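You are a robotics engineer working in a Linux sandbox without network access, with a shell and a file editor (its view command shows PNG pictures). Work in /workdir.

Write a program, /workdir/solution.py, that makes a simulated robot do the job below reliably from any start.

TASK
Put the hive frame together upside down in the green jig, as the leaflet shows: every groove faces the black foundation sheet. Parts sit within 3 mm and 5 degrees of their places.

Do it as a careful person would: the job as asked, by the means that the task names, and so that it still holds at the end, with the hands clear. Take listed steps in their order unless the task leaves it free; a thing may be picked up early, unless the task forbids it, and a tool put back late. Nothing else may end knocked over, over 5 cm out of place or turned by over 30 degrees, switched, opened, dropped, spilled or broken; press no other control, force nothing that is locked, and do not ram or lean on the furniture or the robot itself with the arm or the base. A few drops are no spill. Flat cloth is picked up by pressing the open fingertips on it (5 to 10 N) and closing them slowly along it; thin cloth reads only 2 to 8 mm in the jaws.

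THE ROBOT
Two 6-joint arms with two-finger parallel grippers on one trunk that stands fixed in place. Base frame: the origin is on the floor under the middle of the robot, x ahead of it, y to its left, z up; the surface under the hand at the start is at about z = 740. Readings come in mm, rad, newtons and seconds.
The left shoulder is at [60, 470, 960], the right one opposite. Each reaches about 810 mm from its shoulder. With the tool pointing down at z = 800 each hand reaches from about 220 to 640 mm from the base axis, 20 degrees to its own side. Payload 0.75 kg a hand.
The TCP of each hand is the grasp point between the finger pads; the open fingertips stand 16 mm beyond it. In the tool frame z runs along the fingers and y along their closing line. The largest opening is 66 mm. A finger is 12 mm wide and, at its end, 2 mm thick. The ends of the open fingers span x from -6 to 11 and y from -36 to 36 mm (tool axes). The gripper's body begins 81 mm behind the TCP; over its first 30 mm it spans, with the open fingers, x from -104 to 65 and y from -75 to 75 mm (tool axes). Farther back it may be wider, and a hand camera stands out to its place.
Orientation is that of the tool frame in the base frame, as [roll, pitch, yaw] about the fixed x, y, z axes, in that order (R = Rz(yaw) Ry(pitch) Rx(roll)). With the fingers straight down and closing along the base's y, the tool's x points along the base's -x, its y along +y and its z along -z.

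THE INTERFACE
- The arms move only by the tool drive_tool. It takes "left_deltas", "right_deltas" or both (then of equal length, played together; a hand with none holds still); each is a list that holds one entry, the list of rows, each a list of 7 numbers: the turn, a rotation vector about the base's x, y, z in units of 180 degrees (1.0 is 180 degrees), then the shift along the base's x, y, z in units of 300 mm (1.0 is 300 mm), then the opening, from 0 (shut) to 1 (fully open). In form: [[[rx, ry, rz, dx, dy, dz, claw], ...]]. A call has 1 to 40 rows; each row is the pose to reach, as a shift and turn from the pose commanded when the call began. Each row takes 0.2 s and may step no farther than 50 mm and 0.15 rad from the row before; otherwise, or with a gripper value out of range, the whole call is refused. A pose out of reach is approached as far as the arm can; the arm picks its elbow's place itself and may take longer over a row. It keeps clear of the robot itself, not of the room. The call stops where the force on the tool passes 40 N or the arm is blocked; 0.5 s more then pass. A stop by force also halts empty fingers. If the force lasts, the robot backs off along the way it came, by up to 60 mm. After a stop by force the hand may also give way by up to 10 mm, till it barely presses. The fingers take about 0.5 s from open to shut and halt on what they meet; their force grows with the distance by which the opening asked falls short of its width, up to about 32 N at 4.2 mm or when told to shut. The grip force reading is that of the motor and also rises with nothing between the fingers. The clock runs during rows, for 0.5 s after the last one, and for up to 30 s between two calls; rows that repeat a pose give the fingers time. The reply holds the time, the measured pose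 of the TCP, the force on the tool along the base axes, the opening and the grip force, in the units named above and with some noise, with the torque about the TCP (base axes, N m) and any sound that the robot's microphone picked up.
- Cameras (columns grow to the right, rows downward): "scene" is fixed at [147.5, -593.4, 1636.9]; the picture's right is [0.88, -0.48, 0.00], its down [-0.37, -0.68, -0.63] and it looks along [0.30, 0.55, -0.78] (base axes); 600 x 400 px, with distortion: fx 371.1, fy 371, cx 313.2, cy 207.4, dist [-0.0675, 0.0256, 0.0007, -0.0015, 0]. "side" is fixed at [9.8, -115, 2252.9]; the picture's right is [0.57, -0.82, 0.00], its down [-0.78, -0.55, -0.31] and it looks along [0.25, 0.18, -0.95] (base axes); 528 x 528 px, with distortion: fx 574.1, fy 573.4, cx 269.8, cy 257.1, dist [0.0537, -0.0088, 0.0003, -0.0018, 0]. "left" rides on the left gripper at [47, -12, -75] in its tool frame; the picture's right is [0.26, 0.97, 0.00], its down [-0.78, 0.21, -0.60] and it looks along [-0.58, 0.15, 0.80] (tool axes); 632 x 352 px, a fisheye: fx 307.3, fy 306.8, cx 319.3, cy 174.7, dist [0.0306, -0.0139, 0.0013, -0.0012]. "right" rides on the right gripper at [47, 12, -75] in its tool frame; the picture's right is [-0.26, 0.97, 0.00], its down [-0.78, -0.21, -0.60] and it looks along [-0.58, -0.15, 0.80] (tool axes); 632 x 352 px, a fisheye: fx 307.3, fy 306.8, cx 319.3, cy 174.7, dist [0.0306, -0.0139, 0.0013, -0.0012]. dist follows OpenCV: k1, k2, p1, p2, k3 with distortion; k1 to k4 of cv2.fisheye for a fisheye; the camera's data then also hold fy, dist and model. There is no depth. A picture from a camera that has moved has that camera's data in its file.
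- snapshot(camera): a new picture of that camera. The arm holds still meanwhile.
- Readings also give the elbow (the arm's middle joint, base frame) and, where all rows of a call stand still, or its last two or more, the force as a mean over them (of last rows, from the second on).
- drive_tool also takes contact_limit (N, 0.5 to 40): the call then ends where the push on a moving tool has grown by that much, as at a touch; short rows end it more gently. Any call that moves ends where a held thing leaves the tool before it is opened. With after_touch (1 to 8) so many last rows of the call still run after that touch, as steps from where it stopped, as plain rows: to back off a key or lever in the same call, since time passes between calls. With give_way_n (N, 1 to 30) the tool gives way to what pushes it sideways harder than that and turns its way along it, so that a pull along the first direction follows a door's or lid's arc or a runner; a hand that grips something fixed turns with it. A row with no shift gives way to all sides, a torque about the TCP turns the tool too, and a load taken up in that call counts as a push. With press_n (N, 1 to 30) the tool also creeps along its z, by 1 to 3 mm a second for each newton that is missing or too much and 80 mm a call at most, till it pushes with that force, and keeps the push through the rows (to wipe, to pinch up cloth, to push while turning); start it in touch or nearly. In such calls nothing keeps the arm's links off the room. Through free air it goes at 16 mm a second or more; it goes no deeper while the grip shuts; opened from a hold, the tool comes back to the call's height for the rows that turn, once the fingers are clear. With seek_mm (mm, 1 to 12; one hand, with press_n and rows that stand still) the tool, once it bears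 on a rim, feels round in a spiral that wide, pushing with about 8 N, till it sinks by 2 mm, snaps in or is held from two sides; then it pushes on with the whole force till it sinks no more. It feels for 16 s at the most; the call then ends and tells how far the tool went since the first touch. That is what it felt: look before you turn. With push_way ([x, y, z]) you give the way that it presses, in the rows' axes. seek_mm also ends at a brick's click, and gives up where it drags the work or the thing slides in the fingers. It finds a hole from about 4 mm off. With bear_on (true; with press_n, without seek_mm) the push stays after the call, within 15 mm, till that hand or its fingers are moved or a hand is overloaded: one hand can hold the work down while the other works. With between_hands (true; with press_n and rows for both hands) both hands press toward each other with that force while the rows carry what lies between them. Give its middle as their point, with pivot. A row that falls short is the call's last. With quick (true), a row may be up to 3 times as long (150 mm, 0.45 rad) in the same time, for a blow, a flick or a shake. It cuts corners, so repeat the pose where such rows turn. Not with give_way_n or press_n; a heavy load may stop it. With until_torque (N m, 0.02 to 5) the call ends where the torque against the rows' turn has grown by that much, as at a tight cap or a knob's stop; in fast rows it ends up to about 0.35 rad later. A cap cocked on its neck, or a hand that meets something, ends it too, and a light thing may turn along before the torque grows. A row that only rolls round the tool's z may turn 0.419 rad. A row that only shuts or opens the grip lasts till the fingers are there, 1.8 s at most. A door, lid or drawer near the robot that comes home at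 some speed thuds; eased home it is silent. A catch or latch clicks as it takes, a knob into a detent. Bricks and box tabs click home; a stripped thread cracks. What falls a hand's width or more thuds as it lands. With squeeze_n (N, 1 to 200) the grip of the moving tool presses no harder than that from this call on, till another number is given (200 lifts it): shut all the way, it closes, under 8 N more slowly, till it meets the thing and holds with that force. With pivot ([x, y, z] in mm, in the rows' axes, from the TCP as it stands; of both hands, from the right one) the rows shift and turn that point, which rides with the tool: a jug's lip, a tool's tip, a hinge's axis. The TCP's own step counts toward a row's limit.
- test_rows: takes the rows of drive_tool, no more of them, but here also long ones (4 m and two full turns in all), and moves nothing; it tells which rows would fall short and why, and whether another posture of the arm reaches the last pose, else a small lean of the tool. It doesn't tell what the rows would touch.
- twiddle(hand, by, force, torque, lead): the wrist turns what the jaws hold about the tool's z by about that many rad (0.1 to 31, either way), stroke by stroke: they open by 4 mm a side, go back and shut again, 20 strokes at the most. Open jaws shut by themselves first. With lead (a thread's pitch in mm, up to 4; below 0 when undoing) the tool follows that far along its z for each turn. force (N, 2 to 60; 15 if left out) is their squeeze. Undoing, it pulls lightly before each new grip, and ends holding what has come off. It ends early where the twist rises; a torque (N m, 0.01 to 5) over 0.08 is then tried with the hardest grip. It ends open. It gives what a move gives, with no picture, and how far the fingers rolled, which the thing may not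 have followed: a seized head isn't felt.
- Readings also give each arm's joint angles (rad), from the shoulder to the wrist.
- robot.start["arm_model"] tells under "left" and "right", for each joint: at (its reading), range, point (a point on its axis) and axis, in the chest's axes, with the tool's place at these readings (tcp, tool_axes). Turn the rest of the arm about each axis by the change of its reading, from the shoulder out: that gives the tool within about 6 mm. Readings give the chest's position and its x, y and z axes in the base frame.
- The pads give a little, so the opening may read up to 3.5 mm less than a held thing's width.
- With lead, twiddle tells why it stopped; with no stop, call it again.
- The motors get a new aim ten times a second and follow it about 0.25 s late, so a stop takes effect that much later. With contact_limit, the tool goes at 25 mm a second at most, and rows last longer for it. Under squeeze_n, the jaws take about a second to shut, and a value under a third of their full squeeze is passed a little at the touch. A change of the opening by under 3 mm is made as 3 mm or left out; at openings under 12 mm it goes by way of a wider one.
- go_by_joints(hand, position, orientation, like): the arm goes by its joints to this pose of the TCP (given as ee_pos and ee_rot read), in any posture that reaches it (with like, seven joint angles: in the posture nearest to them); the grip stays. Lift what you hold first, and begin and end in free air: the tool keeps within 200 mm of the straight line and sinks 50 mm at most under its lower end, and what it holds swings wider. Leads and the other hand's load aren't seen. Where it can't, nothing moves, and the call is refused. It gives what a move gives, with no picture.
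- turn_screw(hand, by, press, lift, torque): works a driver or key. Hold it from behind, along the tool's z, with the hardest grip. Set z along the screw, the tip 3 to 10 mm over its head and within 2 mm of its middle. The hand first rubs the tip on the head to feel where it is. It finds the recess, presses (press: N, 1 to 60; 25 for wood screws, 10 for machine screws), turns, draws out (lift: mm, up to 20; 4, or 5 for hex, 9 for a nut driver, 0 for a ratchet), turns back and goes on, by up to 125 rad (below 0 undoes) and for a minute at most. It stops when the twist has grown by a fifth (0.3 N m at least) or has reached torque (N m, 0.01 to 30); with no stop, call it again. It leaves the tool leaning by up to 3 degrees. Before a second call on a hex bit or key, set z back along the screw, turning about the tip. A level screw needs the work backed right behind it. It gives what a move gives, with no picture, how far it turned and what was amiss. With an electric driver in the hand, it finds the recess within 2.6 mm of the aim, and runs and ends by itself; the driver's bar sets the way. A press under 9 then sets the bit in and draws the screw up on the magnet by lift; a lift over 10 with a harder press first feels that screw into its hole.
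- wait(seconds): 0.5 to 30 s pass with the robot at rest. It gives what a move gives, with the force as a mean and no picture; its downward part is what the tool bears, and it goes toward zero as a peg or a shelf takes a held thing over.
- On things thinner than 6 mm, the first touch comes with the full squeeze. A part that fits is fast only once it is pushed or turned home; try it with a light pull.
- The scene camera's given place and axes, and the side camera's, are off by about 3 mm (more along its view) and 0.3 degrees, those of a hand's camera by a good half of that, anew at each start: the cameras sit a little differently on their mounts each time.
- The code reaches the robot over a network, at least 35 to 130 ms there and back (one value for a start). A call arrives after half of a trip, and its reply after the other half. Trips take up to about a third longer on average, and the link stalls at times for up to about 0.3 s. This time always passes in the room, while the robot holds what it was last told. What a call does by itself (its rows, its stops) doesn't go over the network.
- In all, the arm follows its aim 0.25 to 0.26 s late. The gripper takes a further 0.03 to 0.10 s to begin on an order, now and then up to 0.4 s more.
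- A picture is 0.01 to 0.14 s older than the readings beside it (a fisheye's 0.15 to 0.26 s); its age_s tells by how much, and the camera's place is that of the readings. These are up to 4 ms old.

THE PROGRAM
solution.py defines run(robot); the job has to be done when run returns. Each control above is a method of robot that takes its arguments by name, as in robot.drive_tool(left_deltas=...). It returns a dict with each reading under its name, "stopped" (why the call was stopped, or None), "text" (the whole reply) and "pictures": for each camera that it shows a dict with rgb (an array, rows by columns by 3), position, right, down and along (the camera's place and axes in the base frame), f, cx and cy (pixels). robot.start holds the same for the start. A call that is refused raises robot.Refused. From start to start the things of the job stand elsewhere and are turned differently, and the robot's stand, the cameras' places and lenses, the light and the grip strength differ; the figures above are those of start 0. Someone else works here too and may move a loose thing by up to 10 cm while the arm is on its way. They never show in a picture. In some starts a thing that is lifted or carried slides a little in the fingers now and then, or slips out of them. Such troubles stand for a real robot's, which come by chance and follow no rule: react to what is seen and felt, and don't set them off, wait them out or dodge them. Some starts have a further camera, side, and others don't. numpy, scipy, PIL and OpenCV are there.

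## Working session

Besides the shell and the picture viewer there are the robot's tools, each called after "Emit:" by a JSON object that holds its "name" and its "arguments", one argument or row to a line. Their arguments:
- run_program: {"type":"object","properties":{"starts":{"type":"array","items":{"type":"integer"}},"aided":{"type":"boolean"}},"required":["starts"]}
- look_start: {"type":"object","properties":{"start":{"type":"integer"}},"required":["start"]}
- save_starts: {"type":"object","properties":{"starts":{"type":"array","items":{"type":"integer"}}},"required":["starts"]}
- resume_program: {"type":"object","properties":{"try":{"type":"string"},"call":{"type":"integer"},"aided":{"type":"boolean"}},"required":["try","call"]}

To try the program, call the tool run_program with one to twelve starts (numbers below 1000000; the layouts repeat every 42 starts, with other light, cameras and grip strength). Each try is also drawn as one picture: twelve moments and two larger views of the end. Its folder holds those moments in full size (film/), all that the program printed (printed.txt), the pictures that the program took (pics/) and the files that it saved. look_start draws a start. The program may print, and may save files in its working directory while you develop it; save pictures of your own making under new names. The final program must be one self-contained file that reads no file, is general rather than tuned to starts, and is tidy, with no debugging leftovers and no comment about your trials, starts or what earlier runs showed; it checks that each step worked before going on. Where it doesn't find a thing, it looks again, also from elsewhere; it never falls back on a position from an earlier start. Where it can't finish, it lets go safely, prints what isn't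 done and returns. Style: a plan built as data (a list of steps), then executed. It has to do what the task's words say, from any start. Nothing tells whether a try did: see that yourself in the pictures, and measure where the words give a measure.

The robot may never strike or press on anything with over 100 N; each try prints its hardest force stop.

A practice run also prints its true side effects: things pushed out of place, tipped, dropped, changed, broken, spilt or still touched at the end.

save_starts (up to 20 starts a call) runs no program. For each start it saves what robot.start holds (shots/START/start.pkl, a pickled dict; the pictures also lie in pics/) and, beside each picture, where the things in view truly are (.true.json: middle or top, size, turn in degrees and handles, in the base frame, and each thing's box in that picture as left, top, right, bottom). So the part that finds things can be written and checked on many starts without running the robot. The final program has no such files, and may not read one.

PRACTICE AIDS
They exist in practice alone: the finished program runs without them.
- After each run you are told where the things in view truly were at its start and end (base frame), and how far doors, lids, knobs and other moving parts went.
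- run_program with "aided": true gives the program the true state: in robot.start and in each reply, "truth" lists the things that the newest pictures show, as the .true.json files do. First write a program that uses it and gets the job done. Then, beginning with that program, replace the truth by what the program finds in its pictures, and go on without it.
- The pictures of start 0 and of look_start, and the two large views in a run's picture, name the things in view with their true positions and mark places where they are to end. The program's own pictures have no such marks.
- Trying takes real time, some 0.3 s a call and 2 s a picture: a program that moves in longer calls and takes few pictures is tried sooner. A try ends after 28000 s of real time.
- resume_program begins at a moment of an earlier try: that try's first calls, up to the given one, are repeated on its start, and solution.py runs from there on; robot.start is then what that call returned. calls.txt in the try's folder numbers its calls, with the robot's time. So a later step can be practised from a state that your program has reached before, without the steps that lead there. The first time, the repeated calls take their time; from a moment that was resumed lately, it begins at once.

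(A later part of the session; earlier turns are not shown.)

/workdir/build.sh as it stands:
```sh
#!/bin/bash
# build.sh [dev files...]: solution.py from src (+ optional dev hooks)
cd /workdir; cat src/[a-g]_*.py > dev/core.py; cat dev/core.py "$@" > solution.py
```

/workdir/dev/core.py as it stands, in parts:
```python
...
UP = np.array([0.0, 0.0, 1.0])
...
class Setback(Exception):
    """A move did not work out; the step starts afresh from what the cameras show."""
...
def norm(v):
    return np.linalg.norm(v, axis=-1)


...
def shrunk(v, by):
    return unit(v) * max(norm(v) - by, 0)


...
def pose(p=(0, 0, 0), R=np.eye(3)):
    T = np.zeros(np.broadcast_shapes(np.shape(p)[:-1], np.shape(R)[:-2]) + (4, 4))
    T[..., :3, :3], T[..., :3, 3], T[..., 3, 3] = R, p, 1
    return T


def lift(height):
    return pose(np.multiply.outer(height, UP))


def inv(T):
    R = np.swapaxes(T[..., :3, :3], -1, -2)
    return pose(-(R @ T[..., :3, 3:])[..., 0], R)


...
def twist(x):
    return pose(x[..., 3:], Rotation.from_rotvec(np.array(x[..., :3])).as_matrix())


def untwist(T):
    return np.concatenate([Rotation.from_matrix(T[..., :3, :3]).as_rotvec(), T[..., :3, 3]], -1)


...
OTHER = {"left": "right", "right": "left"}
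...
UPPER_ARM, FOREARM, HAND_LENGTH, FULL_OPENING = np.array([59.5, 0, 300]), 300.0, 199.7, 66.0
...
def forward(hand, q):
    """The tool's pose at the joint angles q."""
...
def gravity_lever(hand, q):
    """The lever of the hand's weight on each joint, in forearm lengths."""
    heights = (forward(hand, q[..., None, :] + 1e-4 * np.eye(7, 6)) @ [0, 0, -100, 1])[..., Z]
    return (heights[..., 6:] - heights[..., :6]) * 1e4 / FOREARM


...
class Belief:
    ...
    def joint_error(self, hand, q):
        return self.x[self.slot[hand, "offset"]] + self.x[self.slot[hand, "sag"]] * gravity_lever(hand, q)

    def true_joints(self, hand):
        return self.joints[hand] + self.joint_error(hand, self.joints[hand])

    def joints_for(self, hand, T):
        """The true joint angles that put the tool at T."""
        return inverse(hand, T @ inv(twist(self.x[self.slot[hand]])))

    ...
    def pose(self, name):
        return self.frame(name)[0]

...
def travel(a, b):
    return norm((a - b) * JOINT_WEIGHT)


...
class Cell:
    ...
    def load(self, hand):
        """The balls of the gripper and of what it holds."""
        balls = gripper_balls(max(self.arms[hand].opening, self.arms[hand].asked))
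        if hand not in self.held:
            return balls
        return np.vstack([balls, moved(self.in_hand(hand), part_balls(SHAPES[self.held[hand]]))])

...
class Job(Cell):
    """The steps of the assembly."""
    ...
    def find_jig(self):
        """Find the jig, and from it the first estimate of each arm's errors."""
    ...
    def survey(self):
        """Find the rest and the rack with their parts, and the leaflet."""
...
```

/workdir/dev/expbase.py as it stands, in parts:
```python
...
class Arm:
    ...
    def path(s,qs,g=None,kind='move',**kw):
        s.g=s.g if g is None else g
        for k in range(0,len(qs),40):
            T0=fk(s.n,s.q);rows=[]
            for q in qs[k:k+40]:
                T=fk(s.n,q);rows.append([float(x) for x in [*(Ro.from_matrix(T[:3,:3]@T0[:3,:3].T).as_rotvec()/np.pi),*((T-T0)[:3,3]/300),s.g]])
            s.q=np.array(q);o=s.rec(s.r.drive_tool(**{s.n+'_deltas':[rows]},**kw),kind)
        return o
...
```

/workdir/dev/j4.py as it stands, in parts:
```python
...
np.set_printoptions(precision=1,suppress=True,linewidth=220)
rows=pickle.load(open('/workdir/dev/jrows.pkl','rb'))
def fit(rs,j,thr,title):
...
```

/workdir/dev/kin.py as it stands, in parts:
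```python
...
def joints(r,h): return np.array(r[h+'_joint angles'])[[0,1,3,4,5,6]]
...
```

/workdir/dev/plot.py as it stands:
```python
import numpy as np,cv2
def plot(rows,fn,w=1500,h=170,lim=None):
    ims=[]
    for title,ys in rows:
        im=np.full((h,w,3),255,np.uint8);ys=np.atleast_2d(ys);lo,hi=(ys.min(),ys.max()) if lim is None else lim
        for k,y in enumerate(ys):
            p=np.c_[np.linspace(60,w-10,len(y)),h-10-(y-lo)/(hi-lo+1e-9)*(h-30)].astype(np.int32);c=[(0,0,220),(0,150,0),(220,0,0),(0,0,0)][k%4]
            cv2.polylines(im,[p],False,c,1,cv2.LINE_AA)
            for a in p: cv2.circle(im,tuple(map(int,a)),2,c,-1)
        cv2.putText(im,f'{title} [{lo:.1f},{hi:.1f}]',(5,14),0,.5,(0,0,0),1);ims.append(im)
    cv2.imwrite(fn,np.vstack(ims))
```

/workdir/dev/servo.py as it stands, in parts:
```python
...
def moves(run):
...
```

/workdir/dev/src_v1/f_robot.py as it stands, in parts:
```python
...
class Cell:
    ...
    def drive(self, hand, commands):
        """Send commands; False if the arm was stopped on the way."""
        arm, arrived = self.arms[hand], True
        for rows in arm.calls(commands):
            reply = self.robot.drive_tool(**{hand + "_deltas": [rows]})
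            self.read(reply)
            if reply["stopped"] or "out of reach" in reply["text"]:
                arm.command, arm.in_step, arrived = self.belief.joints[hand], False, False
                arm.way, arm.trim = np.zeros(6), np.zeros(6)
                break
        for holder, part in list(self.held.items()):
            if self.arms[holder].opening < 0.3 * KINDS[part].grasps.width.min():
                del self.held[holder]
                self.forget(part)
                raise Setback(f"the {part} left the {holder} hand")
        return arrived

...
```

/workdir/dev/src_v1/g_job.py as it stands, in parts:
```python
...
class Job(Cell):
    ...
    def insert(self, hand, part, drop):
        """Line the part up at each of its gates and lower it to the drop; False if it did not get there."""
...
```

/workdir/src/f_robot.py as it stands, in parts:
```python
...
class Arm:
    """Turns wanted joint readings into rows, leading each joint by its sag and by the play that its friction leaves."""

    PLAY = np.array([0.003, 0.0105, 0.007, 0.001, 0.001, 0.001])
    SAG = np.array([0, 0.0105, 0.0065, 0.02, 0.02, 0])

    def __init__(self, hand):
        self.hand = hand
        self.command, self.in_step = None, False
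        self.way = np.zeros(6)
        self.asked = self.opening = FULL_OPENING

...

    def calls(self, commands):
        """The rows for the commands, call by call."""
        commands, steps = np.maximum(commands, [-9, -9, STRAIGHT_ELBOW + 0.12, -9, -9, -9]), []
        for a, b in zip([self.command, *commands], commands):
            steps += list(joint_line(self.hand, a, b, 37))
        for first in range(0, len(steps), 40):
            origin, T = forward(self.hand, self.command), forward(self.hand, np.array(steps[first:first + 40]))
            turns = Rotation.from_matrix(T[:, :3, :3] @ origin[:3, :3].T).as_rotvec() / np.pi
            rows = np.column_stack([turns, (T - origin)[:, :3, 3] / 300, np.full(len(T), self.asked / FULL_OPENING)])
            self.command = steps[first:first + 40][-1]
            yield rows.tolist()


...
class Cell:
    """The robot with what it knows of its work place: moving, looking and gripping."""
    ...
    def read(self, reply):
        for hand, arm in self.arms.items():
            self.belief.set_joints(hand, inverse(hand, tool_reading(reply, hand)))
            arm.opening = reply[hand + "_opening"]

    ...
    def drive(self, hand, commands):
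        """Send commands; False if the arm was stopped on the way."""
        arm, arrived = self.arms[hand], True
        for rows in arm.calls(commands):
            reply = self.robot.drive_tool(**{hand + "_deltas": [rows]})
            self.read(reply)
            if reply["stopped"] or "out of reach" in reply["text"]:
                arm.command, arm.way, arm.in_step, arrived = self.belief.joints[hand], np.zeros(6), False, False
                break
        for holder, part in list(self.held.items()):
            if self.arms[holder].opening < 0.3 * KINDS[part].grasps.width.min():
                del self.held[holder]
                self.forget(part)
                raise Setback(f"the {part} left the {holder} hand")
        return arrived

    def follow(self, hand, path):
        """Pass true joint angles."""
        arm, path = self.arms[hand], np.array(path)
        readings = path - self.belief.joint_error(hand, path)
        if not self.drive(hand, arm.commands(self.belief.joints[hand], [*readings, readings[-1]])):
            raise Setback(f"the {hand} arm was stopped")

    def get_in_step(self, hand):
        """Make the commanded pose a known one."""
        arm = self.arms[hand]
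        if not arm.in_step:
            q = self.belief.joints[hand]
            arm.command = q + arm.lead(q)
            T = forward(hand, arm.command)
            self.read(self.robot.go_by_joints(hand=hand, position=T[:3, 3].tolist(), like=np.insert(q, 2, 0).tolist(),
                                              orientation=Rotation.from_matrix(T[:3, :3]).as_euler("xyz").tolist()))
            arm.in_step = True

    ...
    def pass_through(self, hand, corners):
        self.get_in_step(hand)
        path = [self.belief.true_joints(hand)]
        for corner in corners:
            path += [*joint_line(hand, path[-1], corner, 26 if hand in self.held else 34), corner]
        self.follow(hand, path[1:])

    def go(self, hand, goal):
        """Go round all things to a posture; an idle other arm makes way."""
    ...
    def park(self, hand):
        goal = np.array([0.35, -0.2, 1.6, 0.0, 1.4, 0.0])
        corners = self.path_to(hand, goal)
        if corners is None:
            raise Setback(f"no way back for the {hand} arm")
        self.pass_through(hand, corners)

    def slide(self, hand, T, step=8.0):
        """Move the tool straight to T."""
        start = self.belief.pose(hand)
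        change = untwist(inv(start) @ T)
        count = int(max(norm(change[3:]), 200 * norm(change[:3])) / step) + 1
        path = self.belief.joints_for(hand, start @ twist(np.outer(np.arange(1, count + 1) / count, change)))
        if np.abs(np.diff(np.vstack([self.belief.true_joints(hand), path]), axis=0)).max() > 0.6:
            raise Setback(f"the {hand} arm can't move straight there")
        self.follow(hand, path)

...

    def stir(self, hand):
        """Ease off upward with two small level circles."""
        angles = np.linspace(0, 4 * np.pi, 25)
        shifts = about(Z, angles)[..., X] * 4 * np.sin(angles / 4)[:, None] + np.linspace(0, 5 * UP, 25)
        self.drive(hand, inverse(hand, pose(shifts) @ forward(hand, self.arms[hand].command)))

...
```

```bash
cd /workdir; cat > dev/j5.py <<'E'
import sys,pickle;sys.path.insert(0,'/workdir/dev')
from core import *
from plot import plot
O=pickle.load(open('/workdir/runs/016_start0/out.pkl','rb'))[:110]
C=np.array([o[1] for o in O]);R=np.array([o[2] for o in O])
rc,rr=Rotation.from_matrix(C[:,:3,:3]),Rotation.from_matrix(R[:,:3,:3])
rows=[]
for name,f in (('euler',lambda r:r.as_euler('xyz')),('quat',lambda r:r.as_quat(canonical=True))):
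    a,b=f(rc),f(rr)
    for j in range(a.shape[1]): rows.append((f'{name}{j} start {a[0,j]:.4f}',np.array([a[:,j],b[:,j]-np.median(b[:,j]-a[:,j])])*1e3))
rows.append(('pos',(R-C)[:,:3,3].T-(R-C)[0,:3,3][:,None]))
plot(rows,'/workdir/view/a.png',w=1400,h=150)
E
python dev/j5.py
```

```text
(no output)
```

View /workdir/view/a.png

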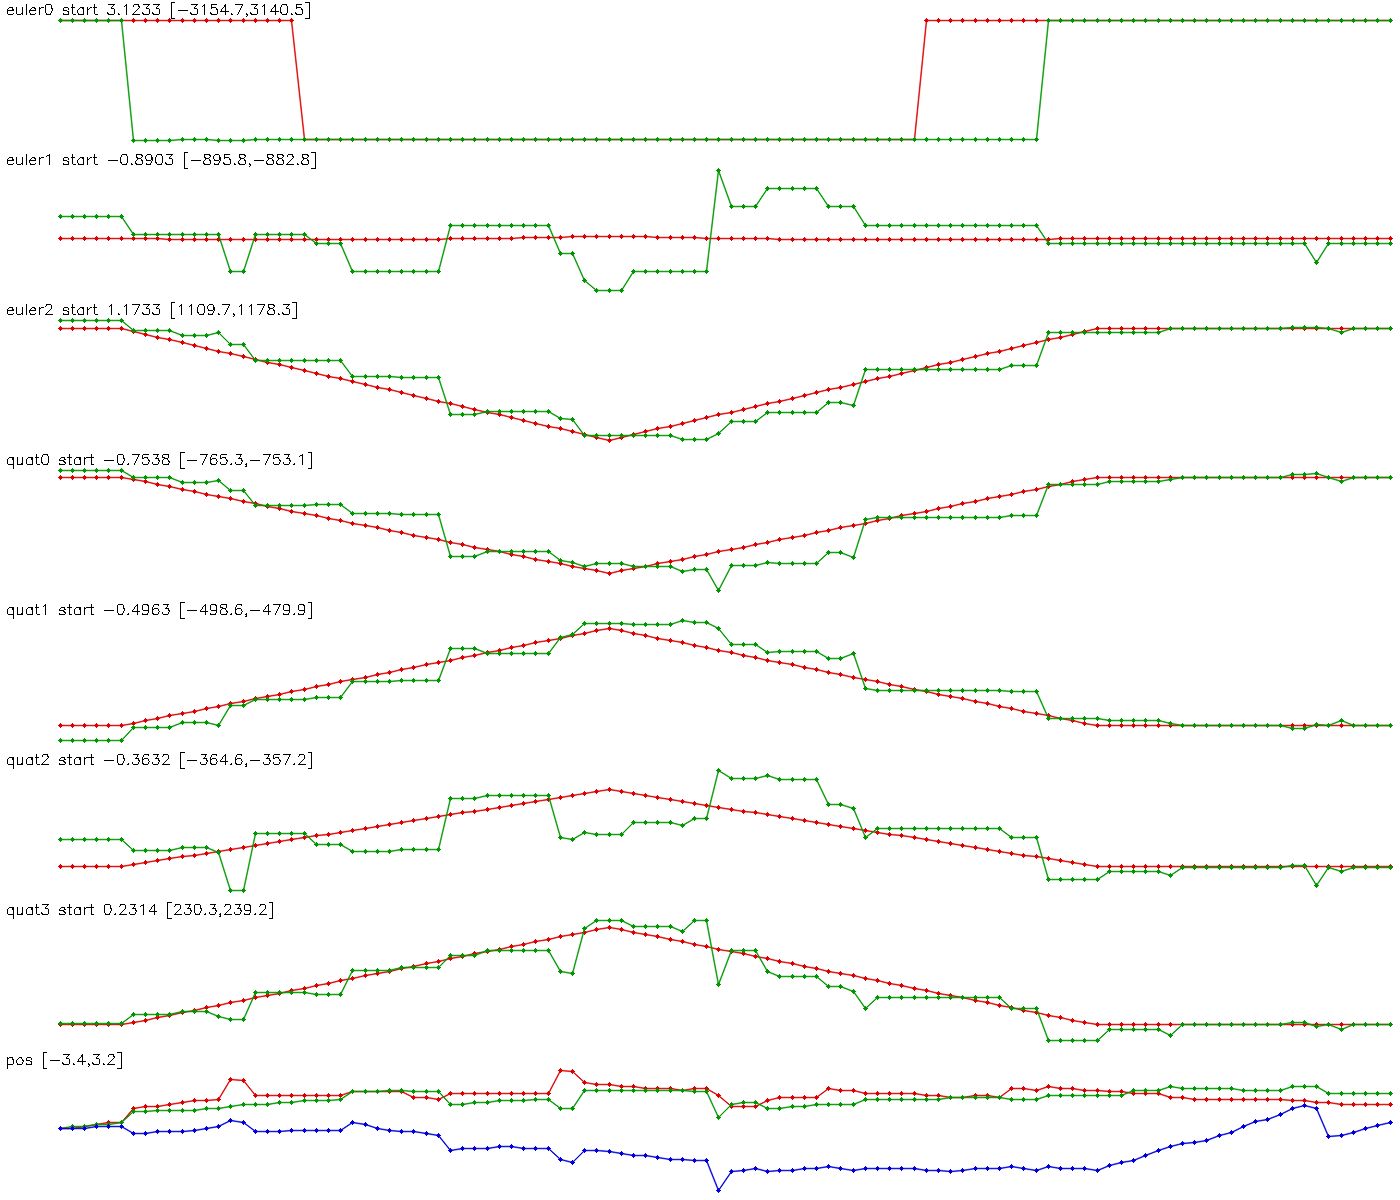

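```bash
cd /workdir; python - <<'E'
import re
p='src/f_robot.py';s=open(p).read()
a=s.index('    PLAY = np.array');b=s.index('    def calls(self, commands)')
s=s[:a]+'''    PLAY = np.array([0.0028, 0.014, 0.0065, 0.002, 0.002, 0.002])
    SAG = np.array([0, 0.013, 0.009, 0.02, 0.02, 0])
    SOFT = 0.3

    def __init__(self, hand):
        self.hand = hand
        self.command, self.in_step = None, False
        self.asked = self.opening = FULL_OPENING

    def resting(self, q):
        return q - self.SAG * gravity_lever(self.hand, q)

    def commands(self, now, path):
        """The commands for a path of readings; each joint's play is taken up before it has to move."""
        commands, lead = [], 0
        for q in path:
            if travel(now, q) > 1e-4:
                lead = self.PLAY * np.tanh((q - now) / (self.SOFT * self.PLAY))
            commands += ([] if commands else [self.resting(now) + lead]) + [self.resting(q) + lead]
            now = q
        return commands

'''+s[b:]
s=s.replace("arm.command, arm.way, arm.in_step, arrived = self.belief.joints[hand], np.zeros(6), False, False","arm.command, arm.in_step, arrived = self.belief.joints[hand], False, False")
s=s.replace("arm.command = q + arm.lead(q)","arm.command = arm.resting(q)")
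a=s.index('    def follow(self, hand, path)');b=s.index('    def get_in_step')
s=s[:a]+'''    def follow(self, hand, path):
        """Pass true joint angles; False if the arm was stopped on the way."""
        readings = path - self.belief.joint_error(hand, np.array(path))
        return self.drive(hand, self.arms[hand].commands(self.belief.joints[hand], [*readings, readings[-1]]))

'''+s[b:]
s=s.replace('''        self.follow(hand, path[1:])
''','''        if not self.follow(hand, path[1:]):
            raise Setback(f"the {hand} arm was stopped")
''')
a=s.index('    def slide(self, hand, T');b=s.index('    def stir(')
s=s[:a]+'''    def straight(self, hand, T, step):
        """The postures that move the tool straight to T."""
        start = self.belief.pose(hand)
        change = untwist(inv(start) @ T)
        count = int(max(norm(change[3:]), 200 * norm(change[:3])) / step) + 1
        path = self.belief.joints_for(hand, start @ twist(np.outer(np.arange(1, count + 1) / count, change)))
        if np.abs(np.diff(np.vstack([self.belief.true_joints(hand), path]), axis=0)).max() > 0.6:
            raise Setback(f"the {hand} arm can't move straight there")
        return path

    def slide(self, hand, T):
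        if not self.follow(hand, self.straight(hand, T, 8)):
            raise Setback(f"the {hand} arm was stopped")

    GAIN, ROW, STEP = 0.4, 1.6, 6
    def creep(self, hand, T, onward, point=np.zeros(3), push=3.0):
        """Go onward to T in short, slow steps that keep a point of the tool in line. False if held up.

        What the point falls short of one step is added to the next, up to `push` mm.
        """
        def miss(goal):
            return ((goal - self.belief.pose(hand)) @ np.r_[point, 1])[:3]

        aside, along, stalls = np.zeros(3), 0.0, 0
        for _ in range(70):
            ahead = miss(T) @ onward
            if ahead < 1.0 or stalls == 3:
                break
            step = min(ahead, self.STEP)
            goal = pose((step - ahead) * onward) @ T
            if not self.follow(hand, self.straight(hand, pose(aside + along * onward) @ goal, self.ROW)):
                return False
            short = miss(goal) @ onward
            aside = aside + self.GAIN * (miss(goal) - short * onward)
            aside, along = aside - shrunk(aside, 3), np.clip(along + self.GAIN * short, -2, push)
            stalls = stalls + 1 if step - short < 0.6 else 0
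        return ahead < 1.0

'''+s[b:]
open(p,'w').write(s)
E
cat > dev/mk11.py <<'E'
import sys;sys.path.insert(0,'/workdir/dev')
from servo import *
out={}
for run,calls in (('15_0',[(96,0),(173,100),(261,100),(372,130),(438,0)]),('15_7',[(202,100),(294,100),(394,130)])):
    M={m['call']:m for m in moves(run)}
    out[run]=[(M[c]['h'],M[c]['q'].round(4).tolist(),d) for c,d in calls]
print('CASES=',out)
E
python dev/mk11.py > dev/exp11.py; cat dev/exp11.py; cat >> dev/exp11.py <<'E'
import pickle
def run(robot):
    c=Job(robot);c.find_jig();c.survey();out=[]
    cases=CASES['15_7' if c.belief.pose('jig')[1,3]>60 else '15_0']
    tr=[];fol=c.follow
    for n,(h,q,d) in enumerate(cases):
        q=np.array(q);T=forward(h,q+c.belief.joint_error(h,q));point=inv(T)[:3,:3]@(-d*UP)
        c.park(OTHER[h]);c.go(h,c.belief.joints_for(h,lift(90)@T))
        def f(hand,path):
            r=fol(hand,path);tr.append(((c.belief.pose(h)-T)@np.r_[point,1])[:3]);return r
        c.follow=f
        for name,(soft,gain,row,step,k) in dict(base=(.3,.4,1.6,6,1),nogain=(.3,0,1.6,6,1),soft=(.6,.4,1.6,6,1),less=(.3,.4,1.6,6,.75),slow=(.3,.4,.8,6,1),short=(.3,.4,1.6,3.5,1)).items():
            Arm.SOFT,Cell.GAIN,Cell.ROW,Cell.STEP=soft,gain,row,step;play=Arm.PLAY;Arm.PLAY=play*k
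            c.slide(h,lift(90)@T);tr.clear();ok=c.creep(h,lift(10)@T,-UP,point);Arm.PLAY=play
            t=np.array(tr);out.append((n,name,t))
            print(n,h,name,ok,len(t),'rms',np.sqrt((t[1:,:2]**2).mean(0)).round(2),'max',np.abs(t[1:,:2]).max(0).round(1),'end',(t[-1]-[0,0,10]).round(1),'steps',(-np.diff(t[:,2])).round(0))
        c.slide(h,lift(90)@T);c.follow=fol
    pickle.dump(out,open("out.pkl","wb"))
E
./build.sh dev/exp11.py; grep -n "nudge\|\.lead\|\.way" src/*.py; python -c "
import pickle;print(pickle.load(open('/workdir/dev/jigs.pkl','rb')))"
```

```text
CASES= {'15_0': [('right', [0.5472, 1.0812, 0.8616, 0.7835, 0.9611, 1.7366], 0), ('left', [0.8821, 0.836, 1.4114, -1.4381, 0.7502, 1.9891], 100), ('right', [0.2967, 1.0066, 1.2954, 1.6676, 1.262, -2.2981], 100), ('right', [0.4433, 0.778, 1.1422, 1.1606, 1.0387, 1.4649], 130), ('right', [0.5247, 0.8406, 0.8868, 0.7002, 1.126, 1.8781], 0)], '15_7': [('left', [0.7383, 0.6253, 1.8023, -1.7027, 0.6194, -0.8011], 100), ('left', [0.9663, 1.0371, 0.7448, -0.7803, 0.9717, -1.7366], 100), ('left', [0.4408, 0.6724, 1.0905, 0.7949, 1.0909, 1.8451], 130)]}
src/g_job.py:325:        """Allow for the parts in the jig having been nudged."""
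{0: (np.float64(538.0), np.float64(-24.0), np.float64(-90.0)), 1: (np.float64(538.0), np.float64(-70.0), np.float64(-90.0)), 2: (np.float64(542.0), np.float64(-64.0), np.float64(-90.0)), 3: (np.float64(540.0), np.float64(28.0), np.float64(-91.0)), 4: (np.float64(590.0), np.float64(134.0), np.float64(-90.0)), 5: (np.float64(586.0), np.float64(-20.0), np.float64(-90.0)), 6: (np.float64(540.0), np.float64(-30.0), np.float64(-90.0)), 7: (np.float64(540.0), np.float64(88.0), np.float64(-90.0)), 8: (np.float64(544.0), np.float64(32.0), np.float64(-90.0)), 9: (np.float64(538.0), np.float64(-22.0), np.float64(-90.0)), 10: (np.float64(532.0), np.float64(-24.0), np.float64(-90.0)), 11: (np.float64(542.0), np.float64(80.0), np.float64(-90.0)), 12: (np.float64(536.0), np.float64(34.0), np.float64(-90.0)), 13: (np.float64(536.0), np.float64(-70.0), np.float64(-90.0)), 14: (np.float64(546.0), np.float64(24.0), np.float64(-89.0)), 15: (np.float64(540.0), np.float64(28.0), np.float64(-90.0)), 16: (np.float64(588.0), np.float64(24.0), np.float64(-90.0)), 17: (np.float64(544.0), np.float64(30.0), np.float64(-90.0)), 18: (np.float64(584.0), np.float64(30.0), np.float64(-90.0)), 19: (np.float64(594.0), np.float64(-16.0), np.float64(-89.0)), 20: (np.float64(584.0), np.float64(-70.0), np.float64(-90.0)), 21: (np.float64(536.0), np.float64(24.0), np.float64(-90.0)), 22: (np.float64(534.0), np.float64(-22.0), np.float64(-90.0)), 23: (np.float64(538.0), np.float64(30.0), np.float64(-90.0)), 24: (np.float64(540.0), np.float64(124.0), np.float64(-90.0)), 25: (np.float64(536.0), np.float64(30.0), np.float64(-90.0)), 26: (np.float64(536.0), np.float64(28.0), np.float64(-90.0)), 27: (np.float64(536.0), np.float64(28.0), np.float64(-90.0)), 28: (np.float64(534.0), np.float64(30.0), np.float64(-90.0)),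 29: (np.float64(536.0), np.float64(-52.0), np.float64(-90.0)), 30: (np.float64(536.0), np.float64(80.0), np.float64(-90.0)), 31: (np.float64(590.0), np.float64(28.0), np.float64(-90.0))}
```

```bash
cd /workdir; python - <<'E'
p='src/f_robot.py';s=open(p).read()
a=s.index('        commands, lead = [], 0');b=s.index('    def calls(self, commands)')
s=s[:a]+'''        path = np.vstack([now, path, path[-1]])
        index = np.arange(len(path))
        going = path[np.minimum(index + 2, index[-1])] - path[np.maximum(index - 7, 0)]
        going[:3] = path[min(5, index[-1])] - now
        return self.resting(path) + self.PLAY * np.tanh(going / (self.SOFT * self.PLAY))

'''+s[b:]
s=s.replace("self.arms[hand].commands(self.belief.joints[hand], [*readings, readings[-1]]))","self.arms[hand].commands(self.belief.joints[hand], readings))")
open(p,'w').write(s)
E
sed -n 1,45p src/f_robot.py
```

```text
# ---------------------------------------------------------------------------------------------------------------------
# Driving the soft arms

class Arm:
    """Turns wanted joint readings into rows, leading each joint by its sag and by the play that its friction leaves."""

    PLAY = np.array([0.0028, 0.014, 0.0065, 0.002, 0.002, 0.002])
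    SAG = np.array([0, 0.013, 0.009, 0.02, 0.02, 0])
    SOFT = 0.3

    def __init__(self, hand):
        self.hand = hand
        self.command, self.in_step = None, False
        self.asked = self.opening = FULL_OPENING

    def resting(self, q):
        return q - self.SAG * gravity_lever(self.hand, q)

    def commands(self, now, path):
        """The commands for a path of readings; each joint's play is taken up before it has to move."""
        path = np.vstack([now, path, path[-1]])
        index = np.arange(len(path))
        going = path[np.minimum(index + 2, index[-1])] - path[np.maximum(index - 7, 0)]
        going[:3] = path[min(5, index[-1])] - now
        return self.resting(path) + self.PLAY * np.tanh(going / (self.SOFT * self.PLAY))

    def calls(self, commands):
        """The rows for the commands, call by call."""
        commands, steps = np.maximum(commands, [-9, -9, STRAIGHT_ELBOW + 0.12, -9, -9, -9]), []
        for a, b in zip([self.command, *commands], commands):
            steps += list(joint_line(self.hand, a, b, 37))
        for first in range(0, len(steps), 40):
            origin, T = forward(self.hand, self.command), forward(self.hand, np.array(steps[first:first + 40]))
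            turns = Rotation.from_matrix(T[:, :3, :3] @ origin[:3, :3].T).as_rotvec() / np.pi
            rows = np.column_stack([turns, (T - origin)[:, :3, 3] / 300, np.full(len(T), self.asked / FULL_OPENING)])
            self.command = steps[first:first + 40][-1]
            yield rows.tolist()


def tool_reading(reply, hand):
    return pose(reply[hand + "_ee_pos"], Rotation.from_euler("xyz", reply[hand + "_ee_rot"]).as_matrix())


class Cell:
    """The robot with what it knows of its work place: moving, looking and gripping."""
```

```bash
cd /workdir; python - <<'E'
p='src/f_robot.py';s=open(p).read()
s=s.replace('''        going = path[np.minimum(index + 2, index[-1])] - path[np.maximum(index - 7, 0)]
        going[:3] = path[min(5, index[-1])] - now
''','''        going = path[np.minimum(index + 5, index[-1])] - path[np.maximum(index - 6, 0)]
''')
open(p,'w').write(s)
E
./build.sh dev/exp11.py
```

```text
(no output)
```

Emit:
{"name": "run_program", "arguments": {
  "starts": [0,7]
}}

```text
start 0: the program ran to its end; ended at 1271 s after 601 calls; force stops 0; side effects: none; picture: runs/017_start0/film.png
truly, at the start (base frame, mm): frame top bar middle [455.0, -320.0, 769.0], turned -102.0 degrees; frame end bar middle [540.0, 299.0, 829.0], turned -106.0 degrees; frame end bar middle [512.0, 203.0, 829.0], turned -106.0 degrees; foundation sheet middle [588.0, 233.0, 820.0], turned -106.0 degrees; frame bottom bar middle [513.0, -332.0, 765.0], turned -102.0 degrees; bar rest middle [484.0, -326.0, 750.0], turned -102.0 degrees
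truly, at the end (base frame, mm): frame top bar middle [455.0, -320.0, 769.0], turned -102.0 degrees; frame end bar middle [540.0, 299.0, 829.0], turned -106.0 degrees; frame end bar middle [512.0, 203.0, 829.0], turned -106.0 degrees; foundation sheet middle [588.0, 233.0, 820.0], turned -106.0 degrees; frame bottom bar middle [513.0, -332.0, 765.0], turned -102.0 degrees; hive frame leaflet middle [797.0, 43.0, 873.0], turned -83.0 degrees; bar rest middle [484.0, -326.0, 750.0], turned -102.0 degrees; frame parts rack middle [555.0, 243.0, 761.0], turned -106.0 degrees
ort True 26 rms [0.55 0.64] max [1.3 1.8] end [0.4 0.1 0.7] steps [0. 4. 3. 3. 3. 4. 2. 3. 3. 3. 4. 4. 3. 4. 3. 4. 4. 2. 2. 4. 5. 3. 3. 2.
 5.]
2 right base True 14 rms [0.96 0.38] max [2.2 0.9] end [ 0.1 -0.1 -1.8] steps [7. 6. 6. 6. 7. 2. 7. 5. 7. 7. 6. 7. 7.]
2 right nogain True 14 rms [0.71 0.39] max [1.1 0.7] end [ 0.3  0.3 -0.5] steps [6. 6. 8. 5. 5. 5. 4. 7. 5. 6. 6. 3. 6.]
2 right soft True 14 rms [0.81 0.45] max [1.3 0.8] end [-1.   0.5 -2.1] steps [6. 7. 5. 5. 8. 5. 6. 6. 7. 5. 4. 5. 6.]
2 right less True 14 rms [0.79 0.45] max [2.1 0.9] end [0.8 0.4 0.5] steps [4. 5. 6. 4. 9. 6. 6. 5. 6. 6. 7. 7. 3.]
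2 right slow True 15 rms [1.12 0.4 ] max [2.6 0.6] end [-0.4  0.2  0.8] steps [6. 6. 6. 4. 8. 3. 6. 7. 7. 8. 7. 3. 1. 0.]
2 right short True 23 rms [0.93 0.4 ] max [2.2 0.8] end [-0.8  0.  -0.2] steps [4. 2. 1. 5. 5. 2. 3. 4. 6. 2. 3. 4. 3. 3. 5. 3. 3. 5. 3. 1. 2. 5.]
3 right base True 15 rms [0.68 0.52] max [1.8 1.1] end [ 0.4 -0.9 -1.3] steps [4. 8. 4. 6. 5. 5. 6. 6. 7. 4. 5. 6. 6. 5.]
3 right nogain True 18 rms [1.34 0.44] max [2.3 0.9] end [ 0.9 -0.3  0.6] steps [8. 4. 3. 6. 5. 3. 2. 5. 3. 4. 4. 5. 4. 6. 7. 4. 2.]
3 right soft True 15 rms [0.73 0.68] max [1.6 1.4] end [ 0.1 -0.9 -0.7] steps [6. 5. 4. 6. 6. 6. 5. 6. 6. 7. 7. 5. 5. 5.]
3 right less True 16 rms [0.65 0.46] max [1.1 1.1] end [-0.7 -0.3  0.8] steps [7. 3. 4. 5. 7. 5. 4. 7. 5. 5. 6. 5. 5. 4. 2.]
3 right slow True 15 rms [0.96 0.49] max [2.6 0.9] end [-0.3  0.2 -0.7] steps [5. 4. 7. 6. 5. 4. 6. 6. 6. 7. 5. 5. 6. 2.]
3 right short True 26 rms [0.89 0.69] max [2.7 1.3] end [-0.7 -0.3 -1.7] steps [4. 2. 2. 0. 3. 5. 5. 3. 2. 2. 5. 5. 3. 6. 2. 2. 5. 4. 3. 2. 3. 3. 3. 1.
 3.]
4 right base True 15 rms [0.39 0.3 ] max [0.7 0.6] end [-0.4 -0.6 -2.6] steps [6. 9. 6. 2. 6. 4. 3. 8. 2. 7. 6. 6. 5. 6.]
4 right nogain True 17 rms [0.78 0.49] max [1.3 0.9] end [ 0.3 -0.   0. ] steps [ 7.  8.  7.  8.  6.  5.  4.  3.  2.  6.  4.  3.  3.  2. -0.  4.]
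4 right soft True 15 rms [0.5  0.34] max [0.8 0.6] end [ 0.5  0.4 -0.5] steps [ 4.  7.  6.  5.  4. 10. 10.  0.  6.  6.  3.  4.  4.  2.]
4 right less True 15 rms [0.7 0.5] max [1.6 0.9] end [ 0.2 -0.1 -2.1] steps [ 3. 10.  9.  7.  8. -0.  5.  2.  9.  2.  4.  9.  2.  4.]
4 right slow True 15 rms [0.34 0.39] max [0.7 0.9] end [-0.5 -0.1  0.4] steps [7. 4. 7. 5. 2. 2. 9. 5. 6. 7. 2. 3. 7. 5.]
4 right short True 24 rms [0.46 0.45] max [0.8 1. ] end [0.1 0.3 0.9] steps [ 5.  1.  3.  2.  4.  8.  2. -0.  7.  4.  2.  4.  2.  3.  8.  2.  2.  5.
  5. -0.  6.  3.  2.]

start 7: the program ran to its end; ended at 732 s after 365 calls; force stops 0; side effects: none; picture: runs/017_start7/film.png
truly, at the start (base frame, mm): frame top bar middle [509.0, -272.0, 769.0], turned -75.0 degrees; frame end bar middle [505.0, 410.0, 829.0], turned -99.0 degrees; frame end bar middle [490.0, 312.0, 829.0], turned -99.0 degrees; foundation sheet middle [562.0, 351.0, 820.0], turned -99.0 degrees; frame bottom bar middle [567.0, -256.0, 765.0], turned -75.0 degrees; bar rest middle [538.0, -264.0, 750.0], turned -75.0 degrees; frame parts rack middle [527.0, 356.0, 761.0], turned -99.0 degrees
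truly, at the end (base frame, mm): frame top bar middle [509.0, -272.0, 769.0], turned -75.0 degrees; frame end bar middle [505.0, 410.0, 829.0], turned -99.0 degrees; frame end bar middle [490.0, 312.0, 829.0], turned -99.0 degrees; foundation sheet middle [562.0, 351.0, 820.0], turned -99.0 degrees; frame bottom bar middle [567.0, -256.0, 765.0], turned -75.0 degrees; hive frame leaflet middle [772.0, 106.0, 873.0], turned -82.0 degrees; frame parts rack middle [527.0, 356.0, 761.0], turned -99.0 degrees; queen cell cup middle [510.0, -495.0, 769.0], turned -90.0 degrees; bar rest middle [538.0, -264.0, 750.0], turned -75.0 degrees; queen cell cup middle [510.0, -545.0, 769.0], turned -90.0 degrees; queen cell cup middle [570.0, -520.0, 769.0], turned -90.0 degrees
0 left base True 14 rms [0.58 0.44] max [1.  0.8] end [-1.   0.1 -0.3] steps [6. 5. 5. 6. 6. 6. 6. 6. 7. 6. 7. 6. 4.]
0 left nogain True 18 rms [1.   1.03] max [1.7 2.4] end [ 0.1 -0.4 -0.2] steps [5. 4. 4. 4. 5. 4. 5. 4. 5. 3. 3. 5. 4. 4. 5. 6. 6.]
0 left soft True 14 rms [0.71 1.1 ] max [1.4 2.4] end [-1.1  1.1 -1. ] steps [7. 5. 4. 5. 5. 6. 6. 5. 7. 6. 6. 8. 6.]
0 left less True 15 rms [0.71 0.54] max [1.3 1. ] end [ 0.1 -0.5  0.6] steps [3. 4. 5. 6. 5. 6. 6. 5. 5. 7. 7. 6. 5. 4.]
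0 left slow True 14 rms [0.61 1.11] max [1.5 3.4] end [ 1.   0.5 -0.1] steps [7. 6. 4. 5. 7. 6. 6. 5. 7. 7. 7. 6. 5.]
0 left short True 24 rms [0.79 0.85] max [2.1 1.7] end [-0.7  1.6 -0.7] steps [2. 2. 2. 3. 3. 4. 5. 4. 3. 3. 5. 4. 3. 3. 2. 3. 4. 2. 3. 6. 3. 3. 5.]
1 left base True 16 rms [1.17 1.79] max [1.9 3.8] end [-1.4  1.5 -6.1] steps [ 9.  5. 11.  0. 12. -1. 10.  3.  6. -1. 12.  2.  6. -0. 10.]
1 left nogain True 18 rms [0.59 1.35] max [1.  2.8] end [-0.6  0.4 -1.9] steps [ 8.  8. 11.  5.  6.  2.  7.  1.  5.  3.  1.  6.  7.  5.  7. -3.  7.]
1 left soft True 16 rms [0.93 1.17] max [1.5 1.8] end [-1.   1.  -4.7] steps [ 5.  6.  1.  7.  5. 10. -1.  8.  1.  9.  2.  4.  7.  2.  8.]
1 left less True 18 rms [0.81 1.24] max [1.8 2.4] end [-0.8  2.3 -3.1] steps [ 9.  7.  5.  1.  4. 13.  1.  6. 10.  1.  7.  6.  1.  4.  6.  1.  4.]
1 left slow True 18 rms [1.05 1.27] max [2.5 3.1] end [ -2.5   3.1 -10.4] steps [ 7. 10.  7.  5.  8.  4.  8.  6. -1.  9.  3.  6.  5.  6.  0. -2. 14.]
1 left short True 27 rms [0.67 1.03] max [1.9 3.3] end [-0.4  0.4 -1.2] steps [11.  4.  8. -1.  1.  6.  6. -3. 10. -2.  7.  1.  5.  4. -0.  5.  1.  1.
  7.  5. -4.  8.  2.  1.  1.  6.]
2 left base True 15 rms [0.69 0.49] max [1.1 0.9] end [ 0.2 -0.2 -0.9] steps [7. 4. 5. 5. 6. 7. 5. 2. 7. 6. 5. 6. 4. 2.]
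2 left nogain True 16 rms [0.54 0.6 ] max [1. 1.] end [-0.4  0.4  0.8] steps [1. 6. 7. 5. 9. 7. 6. 7. 5. 3. 2. 3. 5. 3. 6.]
2 left soft True 16 rms [0.66 0.75] max [1.5 1.1] end [ 0.3 -0.8  0.9] steps [ 8.  5.  7. 10.  8.  6.  3.  1.  7.  5.  5.  6.  3.  6.  4.]
2 left less True 16 rms [0.69 0.49] max [1.1 1. ] end [0.5 0.2 0.5] steps [11.  5.  4.  5.  2.  6.  6.  7.  6.  3.  8.  5.  5.  4.  3.]
2 left slow True 15 rms [1.25 0.66] max [3.8 1.6] end [1.  0.1 0.3] steps [ 6.  7.  5.  9.  7.  6.  5. -1.  9.  5.  4.  3.  7.  4.]
2 left short True 26 rms [0.69 0.58] max [1.8 1.2] end [-0.  -0.2 -2.3] steps [ 1.  7.  3.  5.  7.  3.  3.  6.  1.  2.  2.  4.  2.  3.  3.  4.  2.  3.
  3.  2.  7.  1.  6. -0.  4.]
```

```bash
cd /workdir; cat > dev/j6.py <<'E'
import sys,pickle;sys.path.insert(0,'/workdir/dev')
from core import *
rows=[r for r in pickle.load(open('/workdir/dev/jrows.pkl','rb')) if np.abs(r['dc']).max()<.12]
W=600;im=np.full((W,2*W+200,3),255,np.uint8)
for k,(j,x0,x1,key) in enumerate(((1,1.1,2.2,lambda r:r['g'][1]),(2,.4,2.0,lambda r:r['q'][2]))):
    ox=k*(W+100)+40
    for t in range(-30,60,10): cv2.line(im,(ox,380-t*6),(ox+W,380-t*6),(220,220,220));cv2.putText(im,str(t),(ox-35,384-t*6),0,.45,(0,0,0))
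    for x in np.arange(x0,x1,.2): cv2.putText(im,f'{x:.1f}',(int(ox+(x-x0)/(x1-x0)*W),595),0,.45,(0,0,0))
    for r in rows:
        if abs(r['dq'][j])>.004 and np.sign(r['dq'][j])==np.sign(r['dc'][j]):
            cv2.circle(im,(int(ox+(key(r)-x0)/(x1-x0)*W),int(380-6e3*r['lag'][j])),2,(255,0,0) if r['dq'][j]>0 else (0,0,255),-1)
cv2.imwrite('/workdir/view/a.png',im)
E
python dev/j6.py
```

```text
(no output)
```

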